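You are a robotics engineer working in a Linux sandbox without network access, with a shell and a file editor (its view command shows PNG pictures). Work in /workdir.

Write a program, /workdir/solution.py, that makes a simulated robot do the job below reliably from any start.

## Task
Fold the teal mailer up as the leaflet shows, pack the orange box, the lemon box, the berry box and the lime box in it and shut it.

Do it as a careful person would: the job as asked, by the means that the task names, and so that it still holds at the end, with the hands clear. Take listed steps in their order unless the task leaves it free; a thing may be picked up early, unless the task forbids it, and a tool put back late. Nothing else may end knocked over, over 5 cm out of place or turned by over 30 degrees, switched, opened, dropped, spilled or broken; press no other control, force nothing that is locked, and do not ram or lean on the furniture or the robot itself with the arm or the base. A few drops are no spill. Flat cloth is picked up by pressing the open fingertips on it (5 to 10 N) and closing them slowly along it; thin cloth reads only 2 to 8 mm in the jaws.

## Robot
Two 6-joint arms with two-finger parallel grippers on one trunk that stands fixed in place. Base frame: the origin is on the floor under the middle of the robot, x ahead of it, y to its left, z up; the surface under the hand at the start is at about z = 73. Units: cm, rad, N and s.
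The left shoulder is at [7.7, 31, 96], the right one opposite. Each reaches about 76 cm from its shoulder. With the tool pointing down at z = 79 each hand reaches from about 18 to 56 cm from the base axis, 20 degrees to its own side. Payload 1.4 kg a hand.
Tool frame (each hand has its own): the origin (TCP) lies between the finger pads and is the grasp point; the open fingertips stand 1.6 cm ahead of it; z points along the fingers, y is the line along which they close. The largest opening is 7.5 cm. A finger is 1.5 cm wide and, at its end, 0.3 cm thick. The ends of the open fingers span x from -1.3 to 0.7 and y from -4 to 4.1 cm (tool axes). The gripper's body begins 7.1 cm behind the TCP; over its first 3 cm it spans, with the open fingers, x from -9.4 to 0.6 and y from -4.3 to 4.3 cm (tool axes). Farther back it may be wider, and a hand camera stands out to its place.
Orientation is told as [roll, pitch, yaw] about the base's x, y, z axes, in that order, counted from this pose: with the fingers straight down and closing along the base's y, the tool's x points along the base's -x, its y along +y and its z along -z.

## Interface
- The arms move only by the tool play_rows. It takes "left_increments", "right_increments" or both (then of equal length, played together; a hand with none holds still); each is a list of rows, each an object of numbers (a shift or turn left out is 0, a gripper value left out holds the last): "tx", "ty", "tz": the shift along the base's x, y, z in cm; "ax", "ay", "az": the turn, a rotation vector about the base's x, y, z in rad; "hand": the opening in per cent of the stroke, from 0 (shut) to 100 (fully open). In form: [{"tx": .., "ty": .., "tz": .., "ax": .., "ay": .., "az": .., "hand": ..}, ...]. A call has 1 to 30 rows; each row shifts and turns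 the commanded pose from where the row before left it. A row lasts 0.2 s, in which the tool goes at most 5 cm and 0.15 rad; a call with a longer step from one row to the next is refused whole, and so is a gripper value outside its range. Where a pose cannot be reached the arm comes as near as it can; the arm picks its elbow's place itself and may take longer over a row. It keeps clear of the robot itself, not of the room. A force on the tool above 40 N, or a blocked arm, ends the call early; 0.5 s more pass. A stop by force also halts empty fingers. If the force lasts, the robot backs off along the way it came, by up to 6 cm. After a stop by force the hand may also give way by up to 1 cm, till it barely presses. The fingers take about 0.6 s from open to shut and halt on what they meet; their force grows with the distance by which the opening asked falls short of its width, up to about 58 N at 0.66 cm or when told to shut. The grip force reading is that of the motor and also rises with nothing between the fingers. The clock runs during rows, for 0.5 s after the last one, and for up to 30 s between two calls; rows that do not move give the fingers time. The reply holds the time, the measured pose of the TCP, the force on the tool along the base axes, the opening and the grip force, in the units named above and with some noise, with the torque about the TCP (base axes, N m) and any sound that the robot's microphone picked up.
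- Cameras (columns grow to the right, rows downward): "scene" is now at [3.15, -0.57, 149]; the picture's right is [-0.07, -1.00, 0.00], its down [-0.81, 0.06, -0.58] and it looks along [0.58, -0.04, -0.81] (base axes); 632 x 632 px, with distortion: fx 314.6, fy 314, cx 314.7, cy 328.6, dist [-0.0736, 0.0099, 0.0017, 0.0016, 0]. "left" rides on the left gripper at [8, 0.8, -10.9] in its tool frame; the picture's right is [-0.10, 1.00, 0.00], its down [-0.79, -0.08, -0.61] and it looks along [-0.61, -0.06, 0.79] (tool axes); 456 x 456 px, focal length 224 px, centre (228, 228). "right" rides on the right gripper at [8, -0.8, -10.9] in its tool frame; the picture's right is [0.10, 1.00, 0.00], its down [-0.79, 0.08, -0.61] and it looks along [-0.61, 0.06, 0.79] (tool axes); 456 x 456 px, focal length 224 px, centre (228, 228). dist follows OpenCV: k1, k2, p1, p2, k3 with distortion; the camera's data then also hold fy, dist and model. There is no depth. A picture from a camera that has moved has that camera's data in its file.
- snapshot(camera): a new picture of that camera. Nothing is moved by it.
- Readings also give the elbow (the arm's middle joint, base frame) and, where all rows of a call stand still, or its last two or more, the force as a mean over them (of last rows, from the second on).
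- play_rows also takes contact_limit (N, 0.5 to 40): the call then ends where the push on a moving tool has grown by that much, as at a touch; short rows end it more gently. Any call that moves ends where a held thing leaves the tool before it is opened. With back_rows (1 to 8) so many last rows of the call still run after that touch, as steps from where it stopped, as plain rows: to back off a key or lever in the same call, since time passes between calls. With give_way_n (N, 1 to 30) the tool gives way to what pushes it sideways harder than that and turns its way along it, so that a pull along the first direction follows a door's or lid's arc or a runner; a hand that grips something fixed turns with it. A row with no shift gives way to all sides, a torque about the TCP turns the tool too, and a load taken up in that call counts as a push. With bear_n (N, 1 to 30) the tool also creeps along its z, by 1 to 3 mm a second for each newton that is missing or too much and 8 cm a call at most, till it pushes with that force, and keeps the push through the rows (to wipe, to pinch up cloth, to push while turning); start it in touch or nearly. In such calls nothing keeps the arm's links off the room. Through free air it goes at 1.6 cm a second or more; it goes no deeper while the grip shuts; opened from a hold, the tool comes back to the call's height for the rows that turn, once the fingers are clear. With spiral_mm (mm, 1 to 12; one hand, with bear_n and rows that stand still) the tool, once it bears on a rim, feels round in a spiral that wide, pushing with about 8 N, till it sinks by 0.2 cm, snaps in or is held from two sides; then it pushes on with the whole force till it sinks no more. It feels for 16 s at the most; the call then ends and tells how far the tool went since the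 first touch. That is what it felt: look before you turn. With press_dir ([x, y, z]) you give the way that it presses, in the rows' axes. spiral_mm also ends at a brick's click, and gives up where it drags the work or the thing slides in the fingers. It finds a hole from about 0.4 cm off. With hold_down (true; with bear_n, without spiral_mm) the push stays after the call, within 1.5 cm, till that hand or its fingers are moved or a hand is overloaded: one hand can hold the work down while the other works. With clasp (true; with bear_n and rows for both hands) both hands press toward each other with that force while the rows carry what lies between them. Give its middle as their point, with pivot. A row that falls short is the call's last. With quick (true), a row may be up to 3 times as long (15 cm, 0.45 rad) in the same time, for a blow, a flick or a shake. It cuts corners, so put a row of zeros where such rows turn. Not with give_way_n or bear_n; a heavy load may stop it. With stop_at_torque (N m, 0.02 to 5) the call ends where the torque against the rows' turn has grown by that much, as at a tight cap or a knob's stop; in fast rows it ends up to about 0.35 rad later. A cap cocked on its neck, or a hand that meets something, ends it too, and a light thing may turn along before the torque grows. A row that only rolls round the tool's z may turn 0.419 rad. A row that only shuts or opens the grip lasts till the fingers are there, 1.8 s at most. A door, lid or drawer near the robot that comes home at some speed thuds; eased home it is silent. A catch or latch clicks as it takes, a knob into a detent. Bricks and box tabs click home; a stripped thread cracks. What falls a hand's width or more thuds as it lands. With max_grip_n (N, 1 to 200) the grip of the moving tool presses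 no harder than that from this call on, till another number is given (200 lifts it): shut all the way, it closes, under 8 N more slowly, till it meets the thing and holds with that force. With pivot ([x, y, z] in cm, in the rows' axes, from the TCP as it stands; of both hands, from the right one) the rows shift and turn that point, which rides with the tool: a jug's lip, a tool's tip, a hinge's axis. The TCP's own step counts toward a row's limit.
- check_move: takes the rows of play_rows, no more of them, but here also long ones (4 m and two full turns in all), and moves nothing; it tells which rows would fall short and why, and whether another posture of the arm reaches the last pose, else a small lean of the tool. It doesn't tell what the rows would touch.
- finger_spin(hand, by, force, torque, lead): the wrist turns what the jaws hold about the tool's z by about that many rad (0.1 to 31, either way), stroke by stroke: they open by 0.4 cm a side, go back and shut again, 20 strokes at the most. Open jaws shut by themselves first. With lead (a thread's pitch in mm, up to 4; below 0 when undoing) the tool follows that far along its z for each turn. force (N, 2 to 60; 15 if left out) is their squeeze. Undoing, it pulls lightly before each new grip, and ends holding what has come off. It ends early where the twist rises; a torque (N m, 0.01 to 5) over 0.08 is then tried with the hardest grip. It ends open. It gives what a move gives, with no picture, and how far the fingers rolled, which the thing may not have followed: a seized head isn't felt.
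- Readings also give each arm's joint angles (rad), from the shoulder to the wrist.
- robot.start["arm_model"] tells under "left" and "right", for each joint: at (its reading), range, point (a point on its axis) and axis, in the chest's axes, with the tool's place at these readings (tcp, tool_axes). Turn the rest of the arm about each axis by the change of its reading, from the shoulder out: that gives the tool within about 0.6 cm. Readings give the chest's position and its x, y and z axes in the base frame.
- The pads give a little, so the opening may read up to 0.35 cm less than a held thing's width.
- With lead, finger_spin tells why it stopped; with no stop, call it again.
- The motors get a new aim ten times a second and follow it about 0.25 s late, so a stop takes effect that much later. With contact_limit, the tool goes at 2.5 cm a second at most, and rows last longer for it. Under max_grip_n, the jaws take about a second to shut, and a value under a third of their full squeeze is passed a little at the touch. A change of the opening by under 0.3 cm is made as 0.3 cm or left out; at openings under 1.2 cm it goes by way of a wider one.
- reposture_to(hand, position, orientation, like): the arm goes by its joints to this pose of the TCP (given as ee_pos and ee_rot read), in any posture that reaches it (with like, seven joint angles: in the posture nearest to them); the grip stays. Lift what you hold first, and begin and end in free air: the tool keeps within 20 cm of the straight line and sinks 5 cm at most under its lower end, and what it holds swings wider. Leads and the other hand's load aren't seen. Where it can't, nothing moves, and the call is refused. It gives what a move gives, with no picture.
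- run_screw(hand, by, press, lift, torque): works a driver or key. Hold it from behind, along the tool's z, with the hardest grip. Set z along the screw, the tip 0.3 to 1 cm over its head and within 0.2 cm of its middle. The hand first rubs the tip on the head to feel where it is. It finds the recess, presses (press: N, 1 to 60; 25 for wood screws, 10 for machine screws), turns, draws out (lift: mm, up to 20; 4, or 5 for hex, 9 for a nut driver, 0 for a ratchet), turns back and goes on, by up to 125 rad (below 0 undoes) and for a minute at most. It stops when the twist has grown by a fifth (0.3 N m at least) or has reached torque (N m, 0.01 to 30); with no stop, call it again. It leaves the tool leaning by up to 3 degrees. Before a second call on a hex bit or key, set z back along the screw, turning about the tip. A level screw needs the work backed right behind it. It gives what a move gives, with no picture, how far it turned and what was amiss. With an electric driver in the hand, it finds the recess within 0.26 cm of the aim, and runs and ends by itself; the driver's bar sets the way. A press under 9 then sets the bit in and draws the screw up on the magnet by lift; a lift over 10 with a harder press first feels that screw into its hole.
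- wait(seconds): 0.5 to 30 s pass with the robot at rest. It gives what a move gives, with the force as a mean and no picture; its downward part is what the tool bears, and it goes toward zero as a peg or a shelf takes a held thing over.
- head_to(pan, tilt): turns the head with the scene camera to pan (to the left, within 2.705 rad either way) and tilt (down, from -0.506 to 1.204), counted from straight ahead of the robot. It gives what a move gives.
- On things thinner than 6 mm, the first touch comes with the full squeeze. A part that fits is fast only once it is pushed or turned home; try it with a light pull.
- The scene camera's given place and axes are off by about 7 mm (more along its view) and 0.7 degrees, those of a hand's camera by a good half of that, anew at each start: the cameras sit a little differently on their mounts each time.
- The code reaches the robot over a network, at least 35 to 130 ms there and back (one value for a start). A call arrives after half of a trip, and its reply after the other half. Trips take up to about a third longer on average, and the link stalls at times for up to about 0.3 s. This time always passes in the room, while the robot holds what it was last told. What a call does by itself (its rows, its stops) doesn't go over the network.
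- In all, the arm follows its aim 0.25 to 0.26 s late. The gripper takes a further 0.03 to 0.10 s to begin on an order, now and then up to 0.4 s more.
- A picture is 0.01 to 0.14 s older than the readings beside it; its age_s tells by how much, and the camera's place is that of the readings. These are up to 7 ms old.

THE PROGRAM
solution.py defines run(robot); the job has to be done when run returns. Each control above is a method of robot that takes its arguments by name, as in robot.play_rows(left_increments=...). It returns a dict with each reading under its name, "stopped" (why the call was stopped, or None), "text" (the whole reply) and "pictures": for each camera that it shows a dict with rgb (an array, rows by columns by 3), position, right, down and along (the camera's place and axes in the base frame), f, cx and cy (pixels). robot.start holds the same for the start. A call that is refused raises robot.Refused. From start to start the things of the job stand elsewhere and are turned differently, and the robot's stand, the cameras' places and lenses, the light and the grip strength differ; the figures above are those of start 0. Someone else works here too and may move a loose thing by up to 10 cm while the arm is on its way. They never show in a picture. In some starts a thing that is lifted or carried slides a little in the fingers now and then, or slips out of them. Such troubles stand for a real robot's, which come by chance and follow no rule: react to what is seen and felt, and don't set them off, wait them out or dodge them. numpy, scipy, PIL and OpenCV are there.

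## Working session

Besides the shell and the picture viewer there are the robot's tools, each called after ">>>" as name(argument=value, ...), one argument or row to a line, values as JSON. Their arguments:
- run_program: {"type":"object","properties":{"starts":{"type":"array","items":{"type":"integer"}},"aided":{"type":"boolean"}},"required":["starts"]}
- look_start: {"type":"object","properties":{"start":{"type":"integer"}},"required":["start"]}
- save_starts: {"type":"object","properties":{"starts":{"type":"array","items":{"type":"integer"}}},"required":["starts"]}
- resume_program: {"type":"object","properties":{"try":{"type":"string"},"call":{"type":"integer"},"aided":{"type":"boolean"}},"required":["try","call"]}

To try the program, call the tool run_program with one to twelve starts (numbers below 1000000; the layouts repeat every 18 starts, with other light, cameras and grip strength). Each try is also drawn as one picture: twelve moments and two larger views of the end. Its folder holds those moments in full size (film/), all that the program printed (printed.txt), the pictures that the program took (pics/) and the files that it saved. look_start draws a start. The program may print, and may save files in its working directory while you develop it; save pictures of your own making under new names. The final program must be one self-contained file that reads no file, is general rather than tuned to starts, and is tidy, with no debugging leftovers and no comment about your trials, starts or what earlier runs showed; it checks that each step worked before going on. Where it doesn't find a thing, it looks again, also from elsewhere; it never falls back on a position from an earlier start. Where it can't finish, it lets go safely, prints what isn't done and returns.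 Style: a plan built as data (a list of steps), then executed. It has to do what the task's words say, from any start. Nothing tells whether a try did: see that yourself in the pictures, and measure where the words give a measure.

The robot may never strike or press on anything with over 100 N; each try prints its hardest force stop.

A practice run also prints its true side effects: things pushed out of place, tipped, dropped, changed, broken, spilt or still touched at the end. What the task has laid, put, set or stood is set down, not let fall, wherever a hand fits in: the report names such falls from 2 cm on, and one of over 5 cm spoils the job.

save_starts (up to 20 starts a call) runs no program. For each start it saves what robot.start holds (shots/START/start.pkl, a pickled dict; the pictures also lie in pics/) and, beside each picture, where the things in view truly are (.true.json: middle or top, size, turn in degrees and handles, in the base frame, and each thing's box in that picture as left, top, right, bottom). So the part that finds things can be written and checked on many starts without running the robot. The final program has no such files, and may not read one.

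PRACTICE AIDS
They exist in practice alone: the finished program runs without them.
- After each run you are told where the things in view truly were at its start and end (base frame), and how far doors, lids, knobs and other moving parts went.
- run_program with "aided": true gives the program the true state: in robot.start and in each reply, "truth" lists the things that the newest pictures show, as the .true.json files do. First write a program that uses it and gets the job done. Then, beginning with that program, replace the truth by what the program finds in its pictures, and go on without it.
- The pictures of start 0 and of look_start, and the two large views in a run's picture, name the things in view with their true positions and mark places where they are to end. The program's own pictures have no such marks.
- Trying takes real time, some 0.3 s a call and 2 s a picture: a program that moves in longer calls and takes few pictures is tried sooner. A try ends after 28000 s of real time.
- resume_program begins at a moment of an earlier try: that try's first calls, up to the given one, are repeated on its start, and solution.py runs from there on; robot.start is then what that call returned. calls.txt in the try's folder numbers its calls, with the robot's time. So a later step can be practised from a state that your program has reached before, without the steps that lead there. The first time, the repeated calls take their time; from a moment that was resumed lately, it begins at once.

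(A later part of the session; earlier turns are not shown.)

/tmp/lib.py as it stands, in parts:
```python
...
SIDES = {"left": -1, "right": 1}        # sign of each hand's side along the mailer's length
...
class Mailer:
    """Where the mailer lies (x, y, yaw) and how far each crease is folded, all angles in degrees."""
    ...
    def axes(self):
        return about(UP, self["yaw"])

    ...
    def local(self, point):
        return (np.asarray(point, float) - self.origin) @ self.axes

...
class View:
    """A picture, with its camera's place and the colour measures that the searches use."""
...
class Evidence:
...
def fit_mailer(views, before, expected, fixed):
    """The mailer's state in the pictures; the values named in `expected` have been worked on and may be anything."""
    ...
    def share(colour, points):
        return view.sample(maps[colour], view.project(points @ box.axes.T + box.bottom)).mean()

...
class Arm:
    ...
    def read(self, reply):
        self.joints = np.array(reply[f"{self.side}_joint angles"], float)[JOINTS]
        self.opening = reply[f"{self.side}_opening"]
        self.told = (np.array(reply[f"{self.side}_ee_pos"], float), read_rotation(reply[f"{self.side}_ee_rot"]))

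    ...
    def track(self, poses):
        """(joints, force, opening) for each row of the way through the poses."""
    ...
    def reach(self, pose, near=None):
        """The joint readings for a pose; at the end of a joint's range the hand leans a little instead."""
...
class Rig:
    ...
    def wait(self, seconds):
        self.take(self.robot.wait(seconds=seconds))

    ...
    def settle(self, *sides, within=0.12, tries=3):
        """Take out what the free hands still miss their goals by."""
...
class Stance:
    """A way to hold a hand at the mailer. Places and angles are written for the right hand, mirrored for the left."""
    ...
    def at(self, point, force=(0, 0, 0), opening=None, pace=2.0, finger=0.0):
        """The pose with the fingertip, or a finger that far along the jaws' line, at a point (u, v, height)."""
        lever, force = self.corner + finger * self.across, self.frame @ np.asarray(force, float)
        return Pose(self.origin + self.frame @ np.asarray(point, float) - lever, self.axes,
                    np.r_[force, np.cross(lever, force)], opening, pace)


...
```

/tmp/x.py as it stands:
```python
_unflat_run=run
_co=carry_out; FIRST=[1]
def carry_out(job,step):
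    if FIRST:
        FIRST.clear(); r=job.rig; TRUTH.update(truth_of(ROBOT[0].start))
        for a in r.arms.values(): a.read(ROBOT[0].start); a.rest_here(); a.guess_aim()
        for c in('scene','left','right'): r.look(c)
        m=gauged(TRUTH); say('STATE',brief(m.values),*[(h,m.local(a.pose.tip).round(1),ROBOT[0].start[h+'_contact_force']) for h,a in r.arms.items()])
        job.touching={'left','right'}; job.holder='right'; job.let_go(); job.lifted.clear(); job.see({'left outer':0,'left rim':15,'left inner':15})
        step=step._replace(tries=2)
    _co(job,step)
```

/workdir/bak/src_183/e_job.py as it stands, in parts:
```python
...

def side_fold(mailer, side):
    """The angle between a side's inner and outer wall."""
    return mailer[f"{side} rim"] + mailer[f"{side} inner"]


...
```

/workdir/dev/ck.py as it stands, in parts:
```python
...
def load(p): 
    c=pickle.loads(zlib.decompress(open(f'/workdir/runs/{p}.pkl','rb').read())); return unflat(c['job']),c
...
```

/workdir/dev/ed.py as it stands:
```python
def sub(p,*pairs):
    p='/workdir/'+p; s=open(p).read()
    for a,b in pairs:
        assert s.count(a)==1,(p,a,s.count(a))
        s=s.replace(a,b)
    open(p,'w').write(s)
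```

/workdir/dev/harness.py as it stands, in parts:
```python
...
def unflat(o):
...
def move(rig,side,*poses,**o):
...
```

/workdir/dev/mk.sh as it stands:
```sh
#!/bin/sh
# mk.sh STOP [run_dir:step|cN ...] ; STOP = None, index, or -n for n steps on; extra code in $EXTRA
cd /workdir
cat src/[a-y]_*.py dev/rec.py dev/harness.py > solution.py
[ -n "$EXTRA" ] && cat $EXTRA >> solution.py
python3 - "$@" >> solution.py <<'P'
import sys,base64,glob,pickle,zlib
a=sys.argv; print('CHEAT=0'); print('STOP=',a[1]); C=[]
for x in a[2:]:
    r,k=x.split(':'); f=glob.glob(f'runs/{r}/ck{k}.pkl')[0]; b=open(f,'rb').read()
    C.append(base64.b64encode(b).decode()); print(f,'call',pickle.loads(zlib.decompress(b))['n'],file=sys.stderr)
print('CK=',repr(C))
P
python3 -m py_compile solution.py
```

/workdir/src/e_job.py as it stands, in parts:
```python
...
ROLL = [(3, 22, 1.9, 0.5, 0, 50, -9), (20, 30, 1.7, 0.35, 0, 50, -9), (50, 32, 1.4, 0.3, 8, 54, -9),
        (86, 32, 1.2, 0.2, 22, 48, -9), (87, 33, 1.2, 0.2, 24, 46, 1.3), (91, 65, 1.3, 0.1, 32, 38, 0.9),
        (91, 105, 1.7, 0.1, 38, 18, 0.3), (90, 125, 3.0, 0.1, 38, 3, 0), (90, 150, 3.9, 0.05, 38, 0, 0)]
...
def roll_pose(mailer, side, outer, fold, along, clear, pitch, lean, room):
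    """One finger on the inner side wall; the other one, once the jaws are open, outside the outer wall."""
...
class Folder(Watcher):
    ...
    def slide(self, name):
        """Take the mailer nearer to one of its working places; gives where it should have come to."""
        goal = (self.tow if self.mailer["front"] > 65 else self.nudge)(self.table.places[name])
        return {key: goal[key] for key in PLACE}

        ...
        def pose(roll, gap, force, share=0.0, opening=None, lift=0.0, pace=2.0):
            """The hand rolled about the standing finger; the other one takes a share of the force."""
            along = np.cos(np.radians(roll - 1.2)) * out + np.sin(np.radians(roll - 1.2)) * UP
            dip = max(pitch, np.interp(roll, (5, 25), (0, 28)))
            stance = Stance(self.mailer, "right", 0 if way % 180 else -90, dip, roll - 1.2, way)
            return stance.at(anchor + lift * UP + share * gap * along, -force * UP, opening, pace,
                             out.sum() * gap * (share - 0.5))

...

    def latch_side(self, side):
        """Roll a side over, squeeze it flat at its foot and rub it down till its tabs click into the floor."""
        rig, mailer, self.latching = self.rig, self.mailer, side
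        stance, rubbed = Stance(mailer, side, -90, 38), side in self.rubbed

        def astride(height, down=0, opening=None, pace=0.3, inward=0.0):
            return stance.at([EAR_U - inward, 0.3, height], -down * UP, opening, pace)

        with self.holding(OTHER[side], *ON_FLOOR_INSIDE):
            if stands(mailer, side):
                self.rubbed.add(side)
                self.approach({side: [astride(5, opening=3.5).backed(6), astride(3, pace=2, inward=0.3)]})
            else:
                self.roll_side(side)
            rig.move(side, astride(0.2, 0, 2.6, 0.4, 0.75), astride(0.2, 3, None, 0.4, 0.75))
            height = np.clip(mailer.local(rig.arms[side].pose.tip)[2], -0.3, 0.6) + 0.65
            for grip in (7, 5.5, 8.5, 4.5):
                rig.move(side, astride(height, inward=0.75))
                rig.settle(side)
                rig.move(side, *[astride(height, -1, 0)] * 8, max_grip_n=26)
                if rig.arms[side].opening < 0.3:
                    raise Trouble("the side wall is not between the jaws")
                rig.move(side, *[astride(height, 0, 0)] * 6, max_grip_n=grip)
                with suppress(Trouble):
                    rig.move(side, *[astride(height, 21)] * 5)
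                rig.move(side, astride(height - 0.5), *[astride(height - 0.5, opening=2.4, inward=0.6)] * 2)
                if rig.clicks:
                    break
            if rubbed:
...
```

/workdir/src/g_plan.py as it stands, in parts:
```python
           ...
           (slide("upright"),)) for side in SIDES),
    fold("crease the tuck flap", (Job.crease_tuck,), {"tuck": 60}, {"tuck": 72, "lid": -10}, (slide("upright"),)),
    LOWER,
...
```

```bash
cd /workdir; sed -n 1,357p src/c_robot.py | grep -v '^\s*$' | sed -n 95,330p; cat runs/184_start115/pics/705_left.json; sed -n 1,45p src/b_vision.py
```

```text
        """How far each row goes along a straight way; rows are short where the fingers come down on the table."""
        count = 1 + int(first.rows_to(last, last.pace))
        high, low = (pose.tip[2] - TABLE_Z - abs(pose.axes[2, 1]) * self.opening / 2 for pose in (first, last))
        if low > LANDING or high - low < 0.45 * count:
            return np.arange(1, count + 1) / count
        split = max(high - LANDING, 0) / (high - low)
        return np.r_[np.linspace(0, split, 1 + int(np.ceil(split * count)))[1:],
                     np.linspace(split, 1, 2 + int((1 - split) * (high - low) / 0.4))[1:]]
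    def track(self, poses):
        """(joints, force, opening) for each row of the way through the poses."""
        rows, last, joints = [], self.goal, self.wanted
        for pose in poses:
            if pose.pace is None:
                first, joints = joints, self.reach(pose)
                way = [self.pose_at(first + k / 8 * (joints - first)) for k in range(9)]
                count = 1 + int(8 * max(a.rows_to(b, 4.0) for a, b in zip(way, way[1:])))
                rows += [(first + k / count * (joints - first), pose.force, pose.opening) for k in range(1, count + 1)]
            else:
                for share in self.shares(last, pose):
                    between = last.toward(pose, share)
                    joints = self.reach(between, joints)
                    rows.append((joints, between.force, between.opening))
            last = pose
        return rows
    def reach(self, pose, near=None):
        """The joint readings for a pose; at the end of a joint's range the hand leans a little instead."""
        def misses(joints):
            reached = self.pose_at(joints)
            return np.r_[reached.tip - pose.tip, 2 * turn_vector(reached.axes @ pose.axes.T)]
        joints = self.solve(pose, near)
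        if joints is None:
            low, high = self.limits.T + [[0.03], [-0.03]]
            guess, _ = self.true.solve(pose.tip - pose.axes @ TIP, pose.axes, MIDDLE if near is None else near)
            joints = least_squares(misses, np.clip(guess, low, high), bounds=(low, high), max_nfev=12).x
            if np.linalg.norm(misses(joints)) > 0.45:
                raise Trouble(f"the {self.side} hand cannot reach {pose.tip.round(1)}")
        return joints
    def advance(self, joints, force):
        """Move the aim so that the joints come to these angles against friction and a force; gives the step."""
        self.lead = np.clip(self.lead + 3 * (joints - self.wanted), -FRICTION, FRICTION)
        self.wanted, self.force = joints, force
        low, high = self.chain.limits.T
        aim = self.chain.pose(np.clip(joints + self.lead + self.trim + self.bend - SAG, low + 0.01, high - 0.01))
        return self.aim_at(aim)
    def guess_aim(self):
        """Where the robot aims after a stop: at the arm's place, less what a push has sprung back by since."""
        sprung = 0.55 * np.clip(self.bend, -FRICTION, FRICTION)
        self.aim, self.aim_known = self.chain.pose(self.joints + sprung), False
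    def aim_at(self, aim):
        step = np.r_[aim[0] - self.aim[0], turn_vector(aim[1] @ self.aim[1].T)]
        self.aim = aim
        return step
def increments(step, parts, opening=None):
    """The rows that make a step (shift and turn) in equal parts."""
    row = dict(zip(("tx", "ty", "tz", "ax", "ay", "az"), map(float, step / parts)))
    return [row if opening is None else row | {"hand": float(np.clip(100 * opening / STROKE, 0, 100))}] * parts
def row_at(rows, share):
    """The row of (joints, force, opening) at a share of the way through a track."""
    place = max(share * len(rows) - 1, 0)
    (joints, force, _), after = rows[int(place)], rows[min(int(np.ceil(place)), len(rows) - 1)]
    return joints + place % 1 * (after[0] - joints), force + place % 1 * (after[1] - force), after[2]
class Rig:
    """The robot: moves the calibrated arms and takes pictures."""
    def __init__(self, robot):
        self.robot = robot
        self.arms = {side: Arm(robot.start, side) for side in SIDES}
        self.errors = np.zeros(40)          # of the scene camera and of both arms, as calibrated
        self.reply, self.clicks = robot.start, 0
    def take(self, reply):
        self.reply = reply
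        self.clicks += "click" in str(reply.get("heard"))
        for arm in self.arms.values():
            arm.read(reply)
    def play(self, tracks, holding=False, **options):
        """Play rows of (joints, force, opening), for one arm or for both at once.
        The rows go on after a stop that is only due to an empty grip, and once after a jolt to the resting hand.
        """
        count, jolts = max(len(rows) for rows in tracks.values()), 0
        waiting = [{side: row_at(rows, (k + 1) / count) for side, rows in tracks.items()} for k in range(count)]
        while waiting:
            played, done = {side: [] for side in tracks}, []
            for number, rows in enumerate(waiting):
                if len(done) > 24:
                    break
                steps = {side: self.arms[side].advance(*row[:2]) for side, row in rows.items()}
                parts = 1 + int(max(max(np.linalg.norm(s[:3]) / 4.9, np.linalg.norm(s[3:]) / 0.148)
                                    for s in steps.values()))
                done += [number + 1] * parts
                for side, step in steps.items():
                    played[side] += increments(step, parts, rows[side][2])
            self.take(self.robot.play_rows(**{f"{side}_increments": rows for side, rows in played.items()}, **options))
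            stop = self.reply["stopped"]
            if stop:
                self.recover(tracks)
                jolt = not any(f"({side} hand)" in stop for side in tracks) and "force" in stop
                jolts += jolt
                if jolts > 1 if jolt else holding or "left the tool" not in stop:
                    for side in tracks:
                        self.arms[side].rest_here()
                    raise Trouble(f"a move was cut short: {stop}")
                waiting = waiting[done[int(re.search(r"row (\d+)", stop).group(1)) - 1] - 1:]
            elif "out of reach" in self.reply["text"]:
                raise Trouble("a pose was out of reach")
            else:
                waiting = waiting[done[-1]:]
    def recover(self, moving):
        """A stop leaves both arms aiming at where they are: have one that stood still take up its push again."""
        for arm in self.arms.values():
            arm.guess_aim()
        for side, arm in self.arms.items():
            if side not in moving and arm.force.any():
                self.play({side: [(arm.wanted, arm.force * share, None) for share in (0.5, 1)]})
    def move(self, side, *poses, **options):
        self.move_both({side: poses}, **options)
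    def wait(self, seconds):
        self.take(self.robot.wait(seconds=seconds))
    def move_both(self, paths, **options):
        for side, poses in paths.items():
            if poses[0].pace is None:
                self.arms[side].trim = np.zeros(6)
        self.play({side: self.arms[side].track(poses) for side, poses in paths.items()}, **options)
    def move_together(self, stages):
        """Move hands through lists of poses, stage by stage, so that they begin and end each stage at once."""
        for paths in zip(*stages.values()):
            self.move_both(dict(zip(stages, paths)))
    def settle(self, *sides, within=0.12, tries=3):
        """Take out what the free hands still miss their goals by."""
        for _ in range(tries):
            arms = [self.arms[side] for side in sides]
            arms = [arm for arm in arms if np.linalg.norm(arm.pose.tip - arm.goal.tip) > within]
            if not arms:
                return
            for arm in arms:
                miss = arm.wanted - arm.joints
                moving = np.abs(miss) > 0.0015
                arm.trim = np.clip(np.where(moving, arm.trim + miss * 0.8, arm.trim), -2 * FRICTION, 2 * FRICTION)
                arm.lead = np.where(moving & (miss * arm.lead < 0), 0.6 * FRICTION * np.sign(miss), arm.lead)
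            self.play({arm.side: [(arm.wanted, arm.force, None)] for arm in arms})
    def follow(self, side, poses):
        """Lead a hand through poses under a load, making up for each miss by force; gives the force added last."""
        extra = np.zeros(3)
        for pose in poses:
            pose.force[:3] += extra
            self.move(side, pose)
            extra = np.clip(extra + 1.3 * (pose.tip - self.arms[side].pose.tip), -3, 3)
        return extra
    def lower(self, side):
        """Let a hand down till it touches something."""
        way = self.arms[side].pose.tip[2] - TABLE_Z - 1.2
        self.take(self.robot.play_rows(**{f"{side}_increments": [{"tz": -way / 12}] * 12}, contact_limit=6))
        self.recover(SIDES)
    def free(self, side):
        """Ease off, open the jaws a little and draw a hand back from wherever it is."""
        arm = self.arms[side]
        rows = increments(arm.aim_at(arm.told), 8, arm.opening + 2)
        rows += increments(arm.pose.backed(8).tip - arm.pose.tip + 2 * UP, 5)
        self.take(self.robot.play_rows(**{f"{side}_increments": rows}))
        arm.rest_here()
        arm.guess_aim()
        if self.reply["stopped"]:
            self.recover([side])
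    def aim_anew(self, side):
        """Have the robot take a free hand's place for its aim."""
        arm = self.arms[side]
        arm.rest_here()
        arm.aim, arm.aim_known = arm.told, True
        self.take(self.robot.reposture_to(hand=side, position=list(self.reply[f"{side}_ee_pos"]), like=list(
            self.reply[f"{side}_joint angles"]), orientation=list(self.reply[f"{side}_ee_rot"])))
    def look(self, camera):
        reply = self.robot.snapshot(camera=camera)
        self.clicks += "click" in str(reply.get("heard"))
        view = View(camera, reply["pictures"][camera])
        if camera in self.arms:
            view.ride_on(self.arms[camera])
        self.place_camera(view)
        return view
    def place_camera(self, view):
        """Put a view's camera where the calibration has it."""
        position, axes = view.told
        if view.camera in self.arms:
            arm = self.arms[view.camera]
            tcp, tool = arm.true.pose(view.joints)
            view.position, view.axes = tcp + tool @ (position + arm.mount[:3]), tool @ turn(arm.mount[3:]) @ axes
        else:
            view.position, view.axes = position + self.errors[:3], turn(self.errors[3:6]) @ axes
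def tool_axes(yaw, pitch=0.0, lean=0.0, toward=0.0):
    """Fingers down with the camera on the side `yaw`, that side dipped by `pitch`, then leaned to point `toward`."""
    side = about(UP, toward) @ [1.0, 0.0, 0.0]
    return about(np.cross(side, UP), lean) @ about(UP, yaw) @ about([0, 1, 0], pitch) @ np.diag([1.0, -1.0, -1.0])
class Stance:
    """A way to hold a hand at the mailer. Places and angles are written for the right hand, mirrored for the left."""
    def __init__(self, mailer, side, yaw=0.0, pitch=0.0, lean=0.0, toward=90.0):
        sign, axes = SIDES[side], tool_axes(yaw, pitch, lean, toward)
        self.origin, self.frame = mailer.origin, mailer.axes * [sign, 1, 1]
        self.axes = self.frame @ axes * [1, sign, 1]
        self.corner = 0.55 * np.clip(pitch / 10, -1, 1) * self.axes[:, 0]      # the fingertip's lower corner
        self.across = -self.frame @ axes[:, 1]
    def at(self, point, force=(0, 0, 0), opening=None, pace=2.0, finger=0.0):
        """The pose with the fingertip, or a finger that far along the jaws' line, at a point (u, v, height)."""
        lever, force = self.corner + finger * self.across, self.frame @ np.asarray(force, float)
        return Pose(self.origin + self.frame @ np.asarray(point, float) - lever, self.axes,
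                    np.r_[force, np.cross(lever, force)], opening, pace)
{"position": [34.59, 28.07, 95.1], "right": [0.9792, 0.2021, 0.0141], "down": [0.0512, -0.3145, 0.9478], "along": [0.1961, -0.9275, -0.3183], "f": 224.1, "cx": 228.0, "cy": 228.0, "age_s": 0.039}

# ---------------------------------------------------------------- pictures

class View:
    """A picture, with its camera's place and the colour measures that the searches use."""

    def __init__(self, camera, picture):
        self.camera, self.joints, self.rgb = camera, None, picture["rgb"]
        self.position = np.array(picture["position"], float)
        axes = np.array([picture["right"], picture["down"], picture["along"]], float).T
        self.axes = Rotation.from_matrix(axes).as_matrix()
        self.told = (self.position, self.axes)
        self.focal = np.array([picture["f"], picture.get("fy", picture["f"])], float)
        self.centre = np.array([picture["cx"], picture["cy"]], float)
        self.dist = np.array(picture.get("dist", np.zeros(5)), float)
        self.smooth = cv2.GaussianBlur(self.rgb.astype(np.float32), (0, 0), 0.7)
        red, green, blue = np.moveaxis(self.smooth + 4, 2, 0)
        self.cyan = np.minimum(np.log(green / red), np.log(blue / red))
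        self.yellow = np.minimum(np.log(green / blue), np.log(red / blue))
        self.contrast = blue - red

    def ride_on(self, arm):
        """Keep the camera's place in the tool's frame, with the angles that the joints had."""
        tcp, tool = arm.chain.pose(arm.joints)
        self.told = ((self.position - tcp) @ tool, tool.T @ self.axes)
        self.joints = arm.joints - BACKLASH * arm.lead / FRICTION

    def project(self, points):
        local = (np.asarray(points, float) - self.position) @ self.axes
        depth = np.maximum(local[..., 2], 1e-3)
        x, y = np.clip(local[..., 0] / depth, -1.5, 1.5), np.clip(local[..., 1] / depth, -1.5, 1.5)
        k1, k2, p1, p2, k3 = self.dist
        r2 = x * x + y * y
        gain = 1 + r2 * (k1 + r2 * (k2 + r2 * k3))
        bent = np.stack([x * gain + 2 * p1 * x * y + p2 * (r2 + 2 * x * x),
                         y * gain + p1 * (r2 + 2 * y * y) + 2 * p2 * x * y], -1)
        return bent * self.focal + self.centre

    def sample(self, image, pixels, outside=0.0):
        return map_coordinates(image, [pixels[..., 1], pixels[..., 0]], order=1, cval=outside)

    def from_above(self, image, xs, ys, z):
        """The image as it would look on the level plane z, rows along xs and columns along ys."""
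        grid = np.stack(np.broadcast_arrays(xs[:, None], ys[None, :], z), -1)
```

```bash
cd /workdir && cat src/[a-y]_*.py > /tmp/lib.py && cat > /tmp/off115.py <<'E'
import sys,json,pickle; sys.path.insert(0,'/tmp')
from lib import *
from PIL import Image
R=[]
with open('runs/185_start115/rec.pkl','rb') as f:
    while True:
        try: R.append(pickle.load(f))
        except EOFError: break
def view(n,c):
    j=json.load(open(f'runs/184_start115/pics/{n}_{c}.json')); j['rgb']=np.array(Image.open(f'runs/184_start115/pics/{n}_{c}.png').convert('RGB'))
    v=View(c,j)
    r=min((r for r in R[::-1] if r['camera']==c and r['errors'].any()),key=lambda r:round(np.linalg.norm(np.array(r['pic']['position'])-v.position),0))
    w=View(c,r['pic']|{'rgb':j['rgb']})
    v.position=v.position+r['position']-w.position; v.axes=r['axes']@w.axes.T@v.axes
    return v
fixed=dict.fromkeys([f"{s} {p}" for s in SIDES for p in ("outer","rim","inner","front ear","back ear")]+['front','back'],90.0)
m=Mailer(dict(x=41.5,y=-5.5,yaw=-90,lid=0)|fixed|{'left wing':88,'right wing':88})
import time
for n,e in ((682,{'right wing':88,'lid':0}),(704,{'tuck':72,'lid':-10}),(720,{"lid": 38, "left wing": 88, "right wing": 88}),(752,{'lid':91,'tuck':88}),(786,{'lid':91,'tuck':88}),(818,{'lid':91,'tuck':88})):
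    vs=[view(n+k,c) for k,c in enumerate(('scene','left','right'))]
    m=fit_mailer(vs,m,e,fixed); print(n,{k:round(float(m[k]),1) for k in('x','y','yaw','lid','tuck','left wing','right wing')})
E
python3 /tmp/off115.py
```

```text
682 {'x': 42.3, 'y': -5.6, 'yaw': -89.5, 'lid': 2.6, 'tuck': 0.8, 'left wing': 86.0, 'right wing': 94.0}
704 {'x': 42.7, 'y': -5.8, 'yaw': -88.8, 'lid': -0.4, 'tuck': 60.0, 'left wing': 86.4, 'right wing': 92.0}
720 {'x': 43.2, 'y': -5.8, 'yaw': -86.5, 'lid': 40.4, 'tuck': 53.2, 'left wing': 82.5, 'right wing': 91.3}
752 {'x': 42.8, 'y': -5.7, 'yaw': -86.6, 'lid': 55.6, 'tuck': 45.9, 'left wing': 87.3, 'right wing': 91.3}
786 {'x': 42.8, 'y': -5.9, 'yaw': -87.1, 'lid': 57.0, 'tuck': 44.5, 'left wing': 86.5, 'right wing': 93.3}
818 {'x': 42.5, 'y': -5.7, 'yaw': -87.0, 'lid': 56.7, 'tuck': 42.1, 'left wing': 87.3, 'right wing': 93.3}
```

```bash
cd /workdir && for f in runs/1[4-7]*/log.txt; do awk -v f=$f '/\] crease_tuck/{w="C"} /\] lower_lid/{w="L"} /\] tuck_in/{w="T"} /\] (slide|press_lid|crease_wing|pack)/{w=""} /->/&&w{s=$0; sub(/ERR.*/,"",s); e=$0; sub(/.*ERR/,"",e); t="";l="";et=""; if(match(s,/tuck=[-0-9]+/)) t=substr(s,RSTART+5,RLENGTH-5); if(match(s,/lid=[-0-9]+/)) l=substr(s,RSTART+4,RLENGTH-4); if(match(e,/tuck[-+0-9]+/)) et=substr(e,RSTART+4,RLENGTH-4); o=o" "w":"l"/"t et} END{if(o)print substr(f,6,12),o}' $f; done | tail -50; grep -n "def gripping" -A22 src/e_job.py; grep -n "def pinch" -A14 src/e_job.py; grep -n "def withdraw" -A10 src/e_job.py; grep -n "def approach" -A32 src/e_job.py
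```

```text
142_start18/  C:-8/67 L:29/63-6 T:93/88
142_start27/  C:-9/69 L:9/66 L:30/ T:21/74-5 T:22/77-4 T:19/65 T:19/65
142_start28/  C:-8/71 L:31/66 T:89/92
142_start32/  C:-8/70 L:28/66-5 T:93/92
142_start33/  C:-7/69 L:29/63-6 T:82/93-5
142_start34/  C:-5/67 L:27/ L:29/68 T:81/94
142_start35/  C:-6/67 L:29/ T:93/85
143_start27/  L:6/69
144_start27/  T:20/78-4
147_start27/  C:-5/61 L:42/53-6 T:49/53-5 T:55/45-4
148_start33/  C:-6/61 L:43/54 T:49/51-6 T:56/43 T:55/45 T:56/42
149_start34/  C:0/55 C:-1/59 L:43/52-5 T:50/52-5 T:51/55 T:55/46 T:56/45
150_start27/  L:43/62-8 T:93/84-5
151_start34/  L:42/67 T:83/95
152_start30/  C:-8/72 L:40/64-5 T:89/97+8
152_start36/  C:-10/68 L:39/66-6 T:93/94+6
152_start37/  C:-8/70 L:42/65-4 T:93/91
152_start39/  C:-7/69 L:40/65-4 T:93/88
152_start40/  C:-8/70 L:42/62-7 T:93/88
152_start41/  C:-6/67 L:41/64-4 T:92/95+7
152_start43/  C:-6/67 L:43/61-6 T:85/93+4
152_start44/  C:-8/68 L:40/66-5 T:92/94+5
156_start42/  C:-7/70 L:42/65 T:93/95+6
156_start45/  C:-7/69 L:40/63-6 T:86/92
156_start46/  C:-6/65 L:42/62-6 T:93/86
156_start51/  C:-6/66 L:40/-4 T:93/90
156_start52/  C:-7/69 L:40/65 T:89/92
162_start29/  C:-1/60 C:-3/60 L:38/54-4 T:91/84
162_start47/  C:-8/68 L:38/ T:93/93+4
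162_start55/  C:-5/71 L:38/66 T:93/94+6
163_start59/  C:-8/69 L:41/65-5 T:89/89
163_start61/  C:-7/68 L:41/60-7 T:92/90
163_start62/  C:-5/67 L:40/-5 T:93/91
163_start64/  C:-7/71 L:40/66 T:93/100+11
163_start66/  C:-6/67 L:42/63-4 T:93/90
163_start67/  C:-10/72 L:39/63-5 T:88/90
163_start68/  C:-8/70 L:41/64-7 T:93/94+6
163_start69/  C:-7/68 L:41/64-4 T:89/104+16
163_start70/  C:-10/74 L:39/69 T:78/93-7
177_start71/  C:-4/69 L:40/65-4 T:90/89
177_start72/  C:-8/69 L:41/66-5 T:93/95+7
177_start73/  C:-9/72 L:40/67-4 T:93/84-4
177_start74/  C:-8/69 L:41/65-5 T:92/91
177_start75/  C:3/53 C:-7/68 L:41/64-5 T:93/100+12
177_start76/  C:-8/77+8 L:41/66 T:92/94+6
177_start78/  C:-9/70 L:41/66-4 T:89/90
177_start81/  C:-8/67 L:42/63-6 T:93/95+7
177_start85/  C:-2/58 C:-9/70 L:40/65-6 T:87/91
202:    def gripping(self, side):
203-        """Hold the mailer by a latched side wall."""
204-        self.pinch(side, on_side_wall(self.mailer, side, 3.2), 15)
205-        self.holder = side
206-        yield
207-        self.withdraw(side, opening=3)
208-
209-    def stroke(self, ways, force=8):
210-        """Press shut fingertips on something flat and draw it along; ways holds points and axes for each hand."""
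211-        ways = {side: [Pose(point - (0.55 * axes[:, 0] if axes[2, 0] < -0.1 else 0), axes, opening=0)
212-                       for point in points]
213-                for side, (points, axes) in ways.items()}
214-        self.approach({side: [way[0].shifted(7 * UP, opening=0), way[0].shifted(UP)] for side, way in ways.items()})
215-        self.rig.move_together({side: (
216-            [way[0].shifted(0, -2 * UP, pace=0.4), way[0].shifted(0, -force * UP)],
217-            [b.shifted(0, force * (0.44 * unit(b.tip - a.tip) - UP), pace=1.0) for a, b in zip(way, way[1:])],
218-            [way[-1].shifted(0, -force * UP), way[-1], way[-1].shifted(7 * UP)]) for side, way in ways.items()})
219-        self.touching.clear()
220-
221-    def tow(self, place):
222-        """Take the mailer by its front wall and draw it to a place."""
223-        mailer, arms = self.mailer, self.rig.arms
224-        goal = mailer.but({key: place[key] for key in PLACE})
196:    def pinch(self, side, grip, force):
197-        """Shut the jaws on both faces of a wall or a flap."""
198-        self.approach({side: [grip.backed(6), grip]})
199-        self.rig.move(side, *[grip.shifted(0, opening=0)] * 6, max_grip_n=force)
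200-
201-    @contextmanager
202-    def gripping(self, side):
203-        """Hold the mailer by a latched side wall."""
204-        self.pinch(side, on_side_wall(self.mailer, side, 3.2), 15)
205-        self.holder = side
206-        yield
207-        self.withdraw(side, opening=3)
208-
209-    def stroke(self, ways, force=8):
210-        """Press shut fingertips on something flat and draw it along; ways holds points and axes for each hand."""
176:    def withdraw(self, *sides, opening=None):
177-        """Ease off, back the hands out along their fingers and take them to their lookouts."""
178-        goals = {side: self.rig.arms[side].goal for side in sides}
179-        self.rig.move_both({side: [goal.shifted(0, opening=opening)] * (3 if opening else 1)
180-                            + [goal.shifted(0.4 * UP), goal.shifted(0.4 * UP).backed(3),
181-                               goal.shifted(2.5 * UP).backed(8)]
182-                            for side, goal in goals.items()})
183-        self.touching -= set(sides)
184-        self.look_out(*sides)
185-
186-    @contextmanager
166:    def approach(self, paths, **options):
167-        """Swing hands to the first poses of their paths, go on to the last, and see that the mailer is still there."""
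168-        held = bool(self.touching)
169-        self.rig.move_both({side: [path[0].swung()] for side, path in paths.items()}, **options)
170-        self.touching |= set(paths)
171-        self.rig.move_both({side: path[1:] for side, path in paths.items()})
172-        self.rig.settle(*paths)
173-        if not held:
174-            self.confirm()
175-
176-    def withdraw(self, *sides, opening=None):
177-        """Ease off, back the hands out along their fingers and take them to their lookouts."""
178-        goals = {side: self.rig.arms[side].goal for side in sides}
179-        self.rig.move_both({side: [goal.shifted(0, opening=opening)] * (3 if opening else 1)
180-                            + [goal.shifted(0.4 * UP), goal.shifted(0.4 * UP).backed(3),
181-                               goal.shifted(2.5 * UP).backed(8)]
182-                            for side, goal in goals.items()})
183-        self.touching -= set(sides)
184-        self.look_out(*sides)
185-
186-    @contextmanager
187-    def holding(self, side, spot, stance, opening, force):
188-        """Keep the card down with one hand."""
189-        stance, spot = Stance(self.mailer, side, *stance), np.r_[spot, 0.15]
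190-        self.approach({side: [stance.at(spot + 3 * UP, opening=opening).backed(8), stance.at(spot + UP)]})
191-        self.rig.move(side, stance.at(spot, -2 * UP, pace=0.4), stance.at(spot, -force * UP))
192-        self.holder = side
193-        yield
194-        self.withdraw(side)
195-
196-    def pinch(self, side, grip, force):
197-        """Shut the jaws on both faces of a wall or a flap."""
198-        self.approach({side: [grip.backed(6), grip]})
```

```bash
cd /workdir && cp bak/src_183/e_job.py src/e_job.py && python3 - <<'E'
exec(open('/workdir/dev/ed.py').read())
sub('/workdir/src/g_plan.py',('{"tuck": 60}, {"tuck": 72, "lid": -10}, (slide("upright"),)),','{"tuck": 65}, {"tuck": 72, "lid": -10}, (slide("upright"),), 5),'))
sub('/workdir/src/e_job.py',
('''def side_fold(mailer, side):''','''def on_ridge(mailer, side, height, down=0.0, gap=2.6):
    """One finger lying across the top of a side wall, the other one outside it."""
    force = [-1 - 0.3 * down, 0, -down]
    return Stance(mailer, side, -90, 15, 58, 180).at([7.0, -1, height], force, gap, 0.6, -gap / 2)


def side_fold(mailer, side):'''),
('''    def latch_side(self, side):''','''    def press_ridge(self, side):
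        """Where the inner wall's crease has taken most of the fold, press the rim down to give it its share."""
        rig, mailer = self.rig, self.mailer
        way = [roll_pose(mailer, side, *key) for key in np.linspace(ROLL[6], ROLL[-1], 5)]
        rig.move(side, *way[::-1], on_ridge(mailer, side, 5.6))
        rig.settle(side)
        rig.move(side, on_ridge(mailer, side, 5, 3), *(on_ridge(mailer, side, 4.7, down, 3.1) for down in (10, 17, 22)))
        rig.wait(8)
        rig.move(side, on_ridge(mailer, side, 4.9), on_ridge(mailer, side, 5.4), *way)

    def latch_side(self, side):'''),
('''            rig.move(side, astride(0.2, 0, 2.6, 0.4, 0.75), astride(0.2, 3, None, 0.4, 0.75))
            height = np.clip(mailer.local(rig.arms[side].pose.tip)[2], -0.3, 0.6) + 0.65
            for grip in (7, 5.5, 8.5, 4.5):
''','''            rig.move(side, astride(0.2, 0, 2.6, 0.4, 0.75), astride(0.2, 3, None, 0.4, 0.75))
            height = np.clip(mailer.local(rig.arms[side].pose.tip)[2], -0.3, 0.6) + 0.65
            for attempt, grip in enumerate((7, 5.5, 7, 8.5, 4.5)):
                if attempt == 2:
                    self.press_ridge(side)
                    rig.move(side, astride(height, 0, 2.6, 0.4, 0.75))
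'''))
E
cat src/[a-y]_*.py > /tmp/lib.py; cat > /tmp/k.py <<'E'
import sys,pickle,zlib; sys.path.insert(0,'/tmp')
from lib import *
import lib
exec('def unflat'+open('dev/harness.py').read().split('def unflat')[1].split('ROBOT=')[0])
import glob
for r in ('182_start101','182_start103'):
  job=unflat(pickle.loads(zlib.decompress(open(f'runs/{r}/ck14.pkl','rb').read()))['job'])
  m=job.mailer
  for side in SIDES:
    a=job.rig.arms[side]; way=[roll_pose(m,side,*k) for k in np.linspace(ROLL[6],ROLL[-1],5)]
    a.goal=way[-1]; a.wanted=a.reach(way[-1])
    try:
        rows=a.track([*way[::-1],on_ridge(m,side,5.6),on_ridge(m,side,4.7,22,3.1)]); J=np.array([x[0] for x in rows])
        print(r,side,len(rows),np.abs(np.diff(J,axis=0)).max().round(2),np.minimum(J-a.limits[:,0],a.limits[:,1]-J).min(0).round(2),J[-1].round(2))
    except Trouble as e: print(e)
E
python3 /tmp/k.py; EXTRA=/tmp/x.py sh dev/mk.sh -1 182_start101:c459
```

```text
Traceback (most recent call last):
  File "<stdin>", line 2, in <module>
  File "<string>", line 2, in sub
FileNotFoundError: [Errno 2] No such file or directory: '/workdir//workdir/src/g_plan.py'
Traceback (most recent call last):
  File "/tmp/k.py", line 11, in <module>
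    a.goal=way[-1]; a.wanted=a.reach(way[-1])
    ^^^^^^
AttributeError: property 'goal' of 'Arm' object has no setter
runs/182_start101/ckc459.pkl call 459
```

```bash
cd /workdir && python3 - <<'E'
exec(open('/workdir/dev/ed.py').read())
sub('src/g_plan.py',('{"tuck": 60}, {"tuck": 72, "lid": -10}, (slide("upright"),)),','{"tuck": 65}, {"tuck": 72, "lid": -10}, (slide("upright"),), 5),'))
sub('src/e_job.py',
('''def side_fold(mailer, side):''','''def on_ridge(mailer, side, height, down=0.0, gap=2.6):
    """One finger lying across the top of a side wall, the other one outside it."""
    force = [-1 - 0.3 * down, 0, -down]
    return Stance(mailer, side, -90, 15, 58, 180).at([7.0, -1, height], force, gap, 0.6, -gap / 2)


def side_fold(mailer, side):'''),
('''    def latch_side(self, side):''','''    def press_ridge(self, side):
        """Where the inner wall's crease has taken most of the fold, press the rim down to give it its share."""
        rig, mailer = self.rig, self.mailer
        way = [roll_pose(mailer, side, *key) for key in np.linspace(ROLL[6], ROLL[-1], 5)]
        rig.move(side, *way[::-1], on_ridge(mailer, side, 5.6))
        rig.settle(side)
        rig.move(side, on_ridge(mailer, side, 5, 3), *(on_ridge(mailer, side, 4.7, down, 3.1) for down in (10, 17, 22)))
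        rig.wait(8)
        rig.move(side, on_ridge(mailer, side, 4.9), on_ridge(mailer, side, 5.4), *way)

    def latch_side(self, side):'''),
('''            for grip in (7, 5.5, 8.5, 4.5):
''','''            for attempt, grip in enumerate((7, 5.5, 7, 8.5, 4.5)):
                if attempt == 2:
                    self.press_ridge(side)
                    rig.move(side, astride(height, 0, 2.6, 0.4, 0.75))
'''))
E
cat src/[a-y]_*.py > /tmp/lib.py; sed -i 's/a.goal=way\[-1\]; //' /tmp/k.py; python3 /tmp/k.py; EXTRA=/tmp/x.py sh dev/mk.sh -1 182_start101:c459
```

```text
182_start101 left 24 0.08 [2.23 1.27 0.83 0.95 0.76 1.23] [ 0.31  0.79  2.13 -0.58  0.8   0.82]
182_start101 right 24 0.09 [2.47 1.29 0.68 1.21 0.57 1.52] [ 0.03  0.77  2.1  -0.22  0.61  0.48]
182_start103 left 24 0.09 [2.37 1.28 0.73 1.19 0.66 1.45] [ 0.14  0.78  2.13 -0.34  0.69  0.6 ]
182_start103 right 24 0.09 [2.3  1.29 0.74 1.04 0.67 1.4 ] [ 0.21  0.77  2.17 -0.5   0.7   0.65]
runs/182_start101/ckc459.pkl call 459
```

>>> resume_program(
  try="181_start101",
  call=488,
  aided=true,
)

```text
start 101: the program ran to its end; ended at 1148 s after 112 calls; force stops 0; side effects: none; picture: runs/186_start101/film.png
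truly, at the start (base frame, cm): teal mailer middle [28.3, -8.4, 73.1], turned -90.0 degrees; orange box middle [26.4, 13.1, 73.9], turned -13.0 degrees; teal mailer inside top [28.7, -8.3, 73.2], turned -90.0 degrees; lemon box middle [42.1, -37.9, 73.9], turned -35.0 degrees; berry box middle [43.9, 6.7, 74.0], turned 130.0 degrees; lime box middle [25.2, -37.6, 73.9], turned 4.0 degrees; teal mailer left outer wall middle [28.3, 2.4, 73.1], turned to 0.0 degrees (shut 90.0, open 0.0); teal mailer left wall top middle [28.2, 5.2, 73.1], turned to 0.0 degrees (shut 90.0, open 0.0); teal mailer left front ear middle [21.0, 1.8, 73.1], turned to -0.0 degrees (shut 90.0, open 0.0); teal mailer left inner wall middle [28.2, 7.8, 73.1], turned to 0.0 degrees (shut 90.0, open 0.0); teal mailer left back ear middle [35.5, 1.8, 73.1], turned to 0.0 degrees (shut 90.0, open 0.0); teal mailer front wall middle [20.9, -8.4, 73.1], turned to -0.0 degrees (shut 90.0, open 0.0); teal mailer back wall middle [35.7, -8.3, 73.1], turned to -0.0 degrees (shut 90.0, open 0.0); teal mailer left lid wing middle [43.1, 1.0, 73.1], turned to -0.0 degrees (shut 90.0, open 0.0); teal mailer lid middle [43.0, -8.3, 73.1], turned to -0.0 degrees (shut 90.0, open 0.0); teal mailer right inner wall middle [28.3, -24.5, 73.1], turned to -0.0 degrees (shut 90.0, open 0.0)
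truly, at the end (base frame, cm): teal mailer middle [42.2, -7.8, 73.1], turned -91.0 degrees; orange box middle [37.5, -46.5, 73.9], turned -180.0 degrees; teal mailer inside top [42.6, -7.8, 73.2], turned -91.0 degrees; lemon box middle [42.1, -37.9, 73.9], turned -35.0 degrees; berry box middle [53.6, 18.9, 73.9], turned 179.0 degrees; lime box middle [25.2, -37.6, 73.9], turned 4.0 degrees; mill crank middle [39.0, 40.3, 76.1], turned -90.0 degrees; ring burr middle [33.5, 48.5, 74.3], turned -120.0 degrees; cracked liner middle [39.5, -59.0, 81.7], turned 90.0 degrees; domed thumb nut middle [45.0, 37.0, 75.0], turned 90.0 degrees; mill spindle middle [51.0, 43.5, 80.0], turned 90.0 degrees; setting wheel middle [45.0, 43.3, 74.4], turned 90.0 degrees; parts board middle [45.0, 40.0, 74.1], turned -90.0 degrees; cone burr middle [51.0, 37.0, 75.1], turned 90.0 degrees; teal mailer right lid wing middle [47.0, -17.2, 83.0], turned to 1.3 degrees (shut 90.0, open 0.0); mill body middle [47.0, 60.0, 76.5], turned -90.0 degrees
truly, parts that move: teal mailer left outer wall turns from 90 (shut) to 0 (open) degrees: 0 at the start, 0 to 90.5 on the way, 51.8 at the end; teal mailer left wall top turns from 90 (shut) to 0 (open) degrees: 0 at the start, -0.1 to 56.6 on the way, 30.1 at the end; teal mailer left front ear turns from 90 (shut) to 0 (open) degrees: -0 at the start, -0 to 113.8 on the way, 90.4 at the end; teal mailer left inner wall turns from 90 (shut) to 0 (open) degrees: 0 at the start, 0 to 143.7 on the way, 83.7 at the end; teal mailer left back ear turns from 90 (shut) to 0 (open) degrees: 0 at the start, 0 to 113.1 on the way, 107.5 at the end; teal mailer front wall turns from 90 (shut) to 0 (open) degrees: -0 at the start, -0 to 91.5 on the way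, 90.2 at the end; teal mailer back wall turns from 90 (shut) to 0 (open) degrees: -0 at the start, -0 to 89.6 on the way, 89.6 at the end; teal mailer left lid wing turns from 90 (shut) to 0 (open) degrees: -0 at the start, -0 to 0.3 on the way, 0.3 at the end
roll the left side over and latch it: the side wall is not between the jaws
roll the left side over and latch it: the side wall is not between the jaws
FAILED 14 could not roll the left side over and latch it
c 571 cpu 15 {'latch_side left': 2}
```

```bash
cd /workdir; cut -c1-150 runs/186_start101/log.txt | head -90
```

```text
== 14 c460
STATE front=91 back=88 lfe=90 lbe=88 li=12 rfe=89 rbe=89 ro=89 rr=91 ri=88 x=42.3 y=-5.3 yaw=-91 ('left', array([-8.4, -0.8,  7.3]), [1.1, -0.6, -1.4]
     -> front=93 back=89 tuck=7 lfe=83 lbe=93 lo=0 lr=16 li=16 lw=4 rfe=90 rbe=90 ro=90 rr=90 ri=90 rw=2 x=34.9 y=-13.0 yaw=-84 ERR tuck+6 li-15
[c471 t974] slide upright
     -> lbe=83 lw=2 rw=4 x=41.7 y=-5.0 yaw=-90 ERR lfe-8 lbe-5 lr+16 li-15
[c485 t994] latch_side left
   . 497 l 17.1,-1.2,0.2 e0.0,-0.1,-0.1 o0.0 F1,2,-1 0/-0/32/90/88
   . 498 l 14.1,-1.1,2.7 e0.1,0.0,0.2 o0.0 F2,2,-2 16/7/54/90/88
   . 499 l 11.9,-0.6,5.3 e-0.1,0.1,0.4 o0.0 F1,2,-1 46/7/54/90/88
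   . 500 l 8.3,-0.6,6.5 e-0.2,-0.1,0.3 o0.0 F-0,3,-2 82/6/48/90/89
   . 501 l 8.2,-0.5,6.8 e-1.0,0.0,1.4 o2.1 F0,1,4 78/11/67/90/89
   . 502 l 7.6,-0.7,6.2 e-0.9,0.0,1.2 o2.5 F0,-0,8 78/14/106/90/89
   . 503 l 7.6,-0.3,5.6 e-0.4,0.4,1.0 o1.8 F1,-2,7 73/10/107/89/88
   . 504 l 7.2,0.5,5.3 e-0.3,1.2,1.6 o2.1 F3,-3,7 66/9/107/88/88
   . 505 l 7.0,0.6,5.1 e-0.3,1.4,3.2 o2.5 F3,-6,13 66/9/108/88/88
   . 506 l 6.3,2.3,4.9 e-1.1,1.8,4.4 o2.5 F3,-9,21 66/9/108/90/89
   . 507 l 6.2,2.5,5.2 e-1.2,1.9,3.6 o2.4 F1,-3,10 66/9/108/91/90
   . 511 l 7.1,2.6,5.0 e-1.0,2.1,3.4 o0.0 F1,-5,15 67/9/108/96/93
     !! c511 the side wall is not between the jaws 
     -> lfe=84 lbe=80 lo=40 lr=33 li=33 rw=3 ERR tuck+6 lfe-7 lbe-8 lr+31 li-31
[c519 t1049] latch_side left
   . 530 l 7.9,-0.7,4.9 e0.3,0.1,0.2 o2.7 F2,-1,2 82/7/100/90/89
   . 531 l 7.3,-0.6,3.9 e0.4,0.1,0.2 o3.0 F3,-1,2 86/8/120/90/89
   . 532 l 7.4,-0.6,2.3 e0.2,0.1,0.2 o2.4 F2,-2,0 90/8/141/90/90
   . 533 l 7.5,0.2,0.3 e0.1,-0.3,-0.2 o2.6 F2,-3,3 90/9/143/90/90
   . 534 l 7.4,0.4,0.9 e0.0,-0.2,-0.3 o2.6 F-1,1,-3 90/8/144/90/90
   . 538 l 8.4,0.5,1.3 e0.3,-0.0,0.0 o0.6 F-2,-0,-5 90/52/127/90/90
   . 539 l 8.4,0.5,1.3 e0.3,-0.1,-0.0 o0.6 F-2,1,-1 90/54/125/90/90
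   . 540 l 8.4,-0.4,-0.0 e0.3,-0.9,-1.3 o0.6 F-3,3,11 90/57/123/90/90
   . 541 l 7.3,1.0,1.3 e-0.2,0.4,0.5 o2.4 F2,-2,0 89/39/118/89/89
   . 542 l 7.4,1.1,1.6 e0.0,0.5,0.4 o2.4 F1,1,-3 89/38/118/89/89
   . 546 l 8.4,0.6,1.3 e0.3,0.0,0.0 o0.6 F-1,3,-4 90/53/127/90/90
   . 547 l 8.4,0.5,1.3 e0.3,-0.0,-0.0 o0.6 F-2,2,-0 90/54/125/90/90
   . 548 l 8.2,-0.5,-0.2 e0.2,-1.2,-1.5 o0.6 F-2,4,14 90/55/124/90/90
   . 549 l 7.3,0.3,0.6 e-0.1,-0.3,-0.2 o2.4 F2,-1,0 89/40/118/89/89
   . 550 l 7.8,-0.5,4.7 e0.1,0.0,0.1 o2.5 F2,-1,1 90/30/84/90/90
   . 552 l 7.8,-1.2,2.0 e-0.1,-0.7,-1.4 o3.5 F4,-1,20 84/46/85/89/89
     left-tool 554 stopped in row 5 (left hand): 
   . 556 l 9.3,0.0,5.1 e0.0,0.6,3.1 o2.4 F5,-8,16 63/31/87/114/113
   . 557 l 8.1,1.6,5.1 e-1.4,1.2,3.8 o2.5 F5,-10,16 61/32/85/112/111
   . 558 l 8.2,1.7,5.1 e-1.4,1.2,3.8 o2.5 F4,-9,16 61/32/85/112/111
   . 562 l 8.6,2.6,5.1 e-1.7,2.1,3.8 o0.0 F1,-4,14 60/38/80/109/108
     !! c562 the side wall is not between the jaws 
     -> lid=1 tuck=3 lbe=82 lo=51 lr=56 li=56 y=-7.8 ERR lr+26 li-27
FAILED 14 could not roll the left side over and latch it
```

```bash
cd /workdir && cat runs/181_start101/printed.txt; awk '$1>=425 && $1<=530' runs/181_start101/calls.txt | awk '{printf "%s:%s(%s) ", $1,substr($4,1,4),$2}'; echo; ls runs/181_start101/pics | grep png | awk -F_ '$1>=425 && $1<=600' | tr '\n' ' '; ls runs/181_start101/film
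```

```text
Stopped: could not roll the left side over and latch it. Not done: roll the left side over and latch it; pack the orange box; pack the lemon box; pack the berry box; pack the lime box; close up the packed boxes; fold the left wing in; fold the right wing in; crease the tuck flap; lower the lid; lead the tuck flap in; press the lid shut.
425:play(854.1) 426:play(857.1) 427:play(858.9) 428:play(859.7) 429:play(860.4) 430:play(861.2) 431:play(863.3) 432:play(865.3) 433:play(867.9) 434:play(870.5) 435:play(871.5) 436:play(873.0) 437:play(875.6) 438:play(877.2) 439:play(878.7) 440:play(880.5) 441:play(881.9) 442:play(882.7) 443:play(883.5) 444:play(884.2) 445:play(886.8) 446:play(888.6) 447:play(891.0) 448:play(892.2) 449:play(894.4) 450:play(896.3) 451:play(899.1) 452:play(902.1) 453:repo(902.8) 454:play(906.0) 455:repo(906.8) 456:snap(906.8) 457:snap(906.9) 458:snap(906.9) 459:play(911.7) 460:play(914.5) 461:play(915.8) 462:play(916.6) 463:snap(916.6) 464:play(918.2) 465:play(920.2) 466:play(921.6) 467:play(923.5) 468:play(925.5) 469:wait(930.0) 470:play(932.6) 471:play(935.5) 472:snap(935.6) 473:snap(935.7) 474:snap(935.7) 475:play(941.4) 476:play(943.0) 477:play(943.7) 478:play(944.5) 479:snap(944.5) 480:play(946.1) 481:play(949.4) 482:play(951.2) 483:play(951.9) 484:play(952.7) 485:play(955.0) 486:play(957.0) 487:play(959.7) 488:play(962.3) 489:play(963.2) 490:play(964.8) 491:play(967.4) 492:play(969.0) 493:play(970.7) 494:play(972.5) 495:play(973.6) 496:play(974.4) 497:play(975.1) 498:play(975.9) 499:play(978.5) 500:play(980.2) 501:play(982.2) 502:play(984.0) 503:play(984.9) 504:play(985.7) 505:play(986.5) 506:play(989.1) 507:play(990.9) 508:play(992.8) 509:play(994.6) 510:play(995.6) 511:play(998.1) 512:play(999.9) 513:play(1002.4) 514:play(1004.2) 515:play(1005.1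) 516:play(1005.9) 517:play(1006.6) 518:play(1007.5) 519:play(1010.0) 520:play(1011.8) 521:play(1013.8) 522:play(1015.6) 523:play(1017.6) 524:play(1020.4) 525:play(1023.4) 526:play(1026.4) 527:snap(1026.4) 528:snap(1026.5) 529:snap(1026.5) 530:play(1032.8) 
426_scene.png 427_left.png 428_right.png 433_scene.png 452_scene.png 453_left.png 454_right.png 492_scene.png 493_left.png 494_right.png 499_scene.png 508_scene.png 509_left.png 510_right.png 515_scene.png 564_scene.png 565_left.png 566_right.png 572_scene.png 00_0s.png
01_105s.png
02_229s.png
03_399s.png
04_534s.png
05_730s.png
06_887s.png
07_945s.png
08_1093s.png
09_1215s.png
10_1326s.png
11_1426s.png
```

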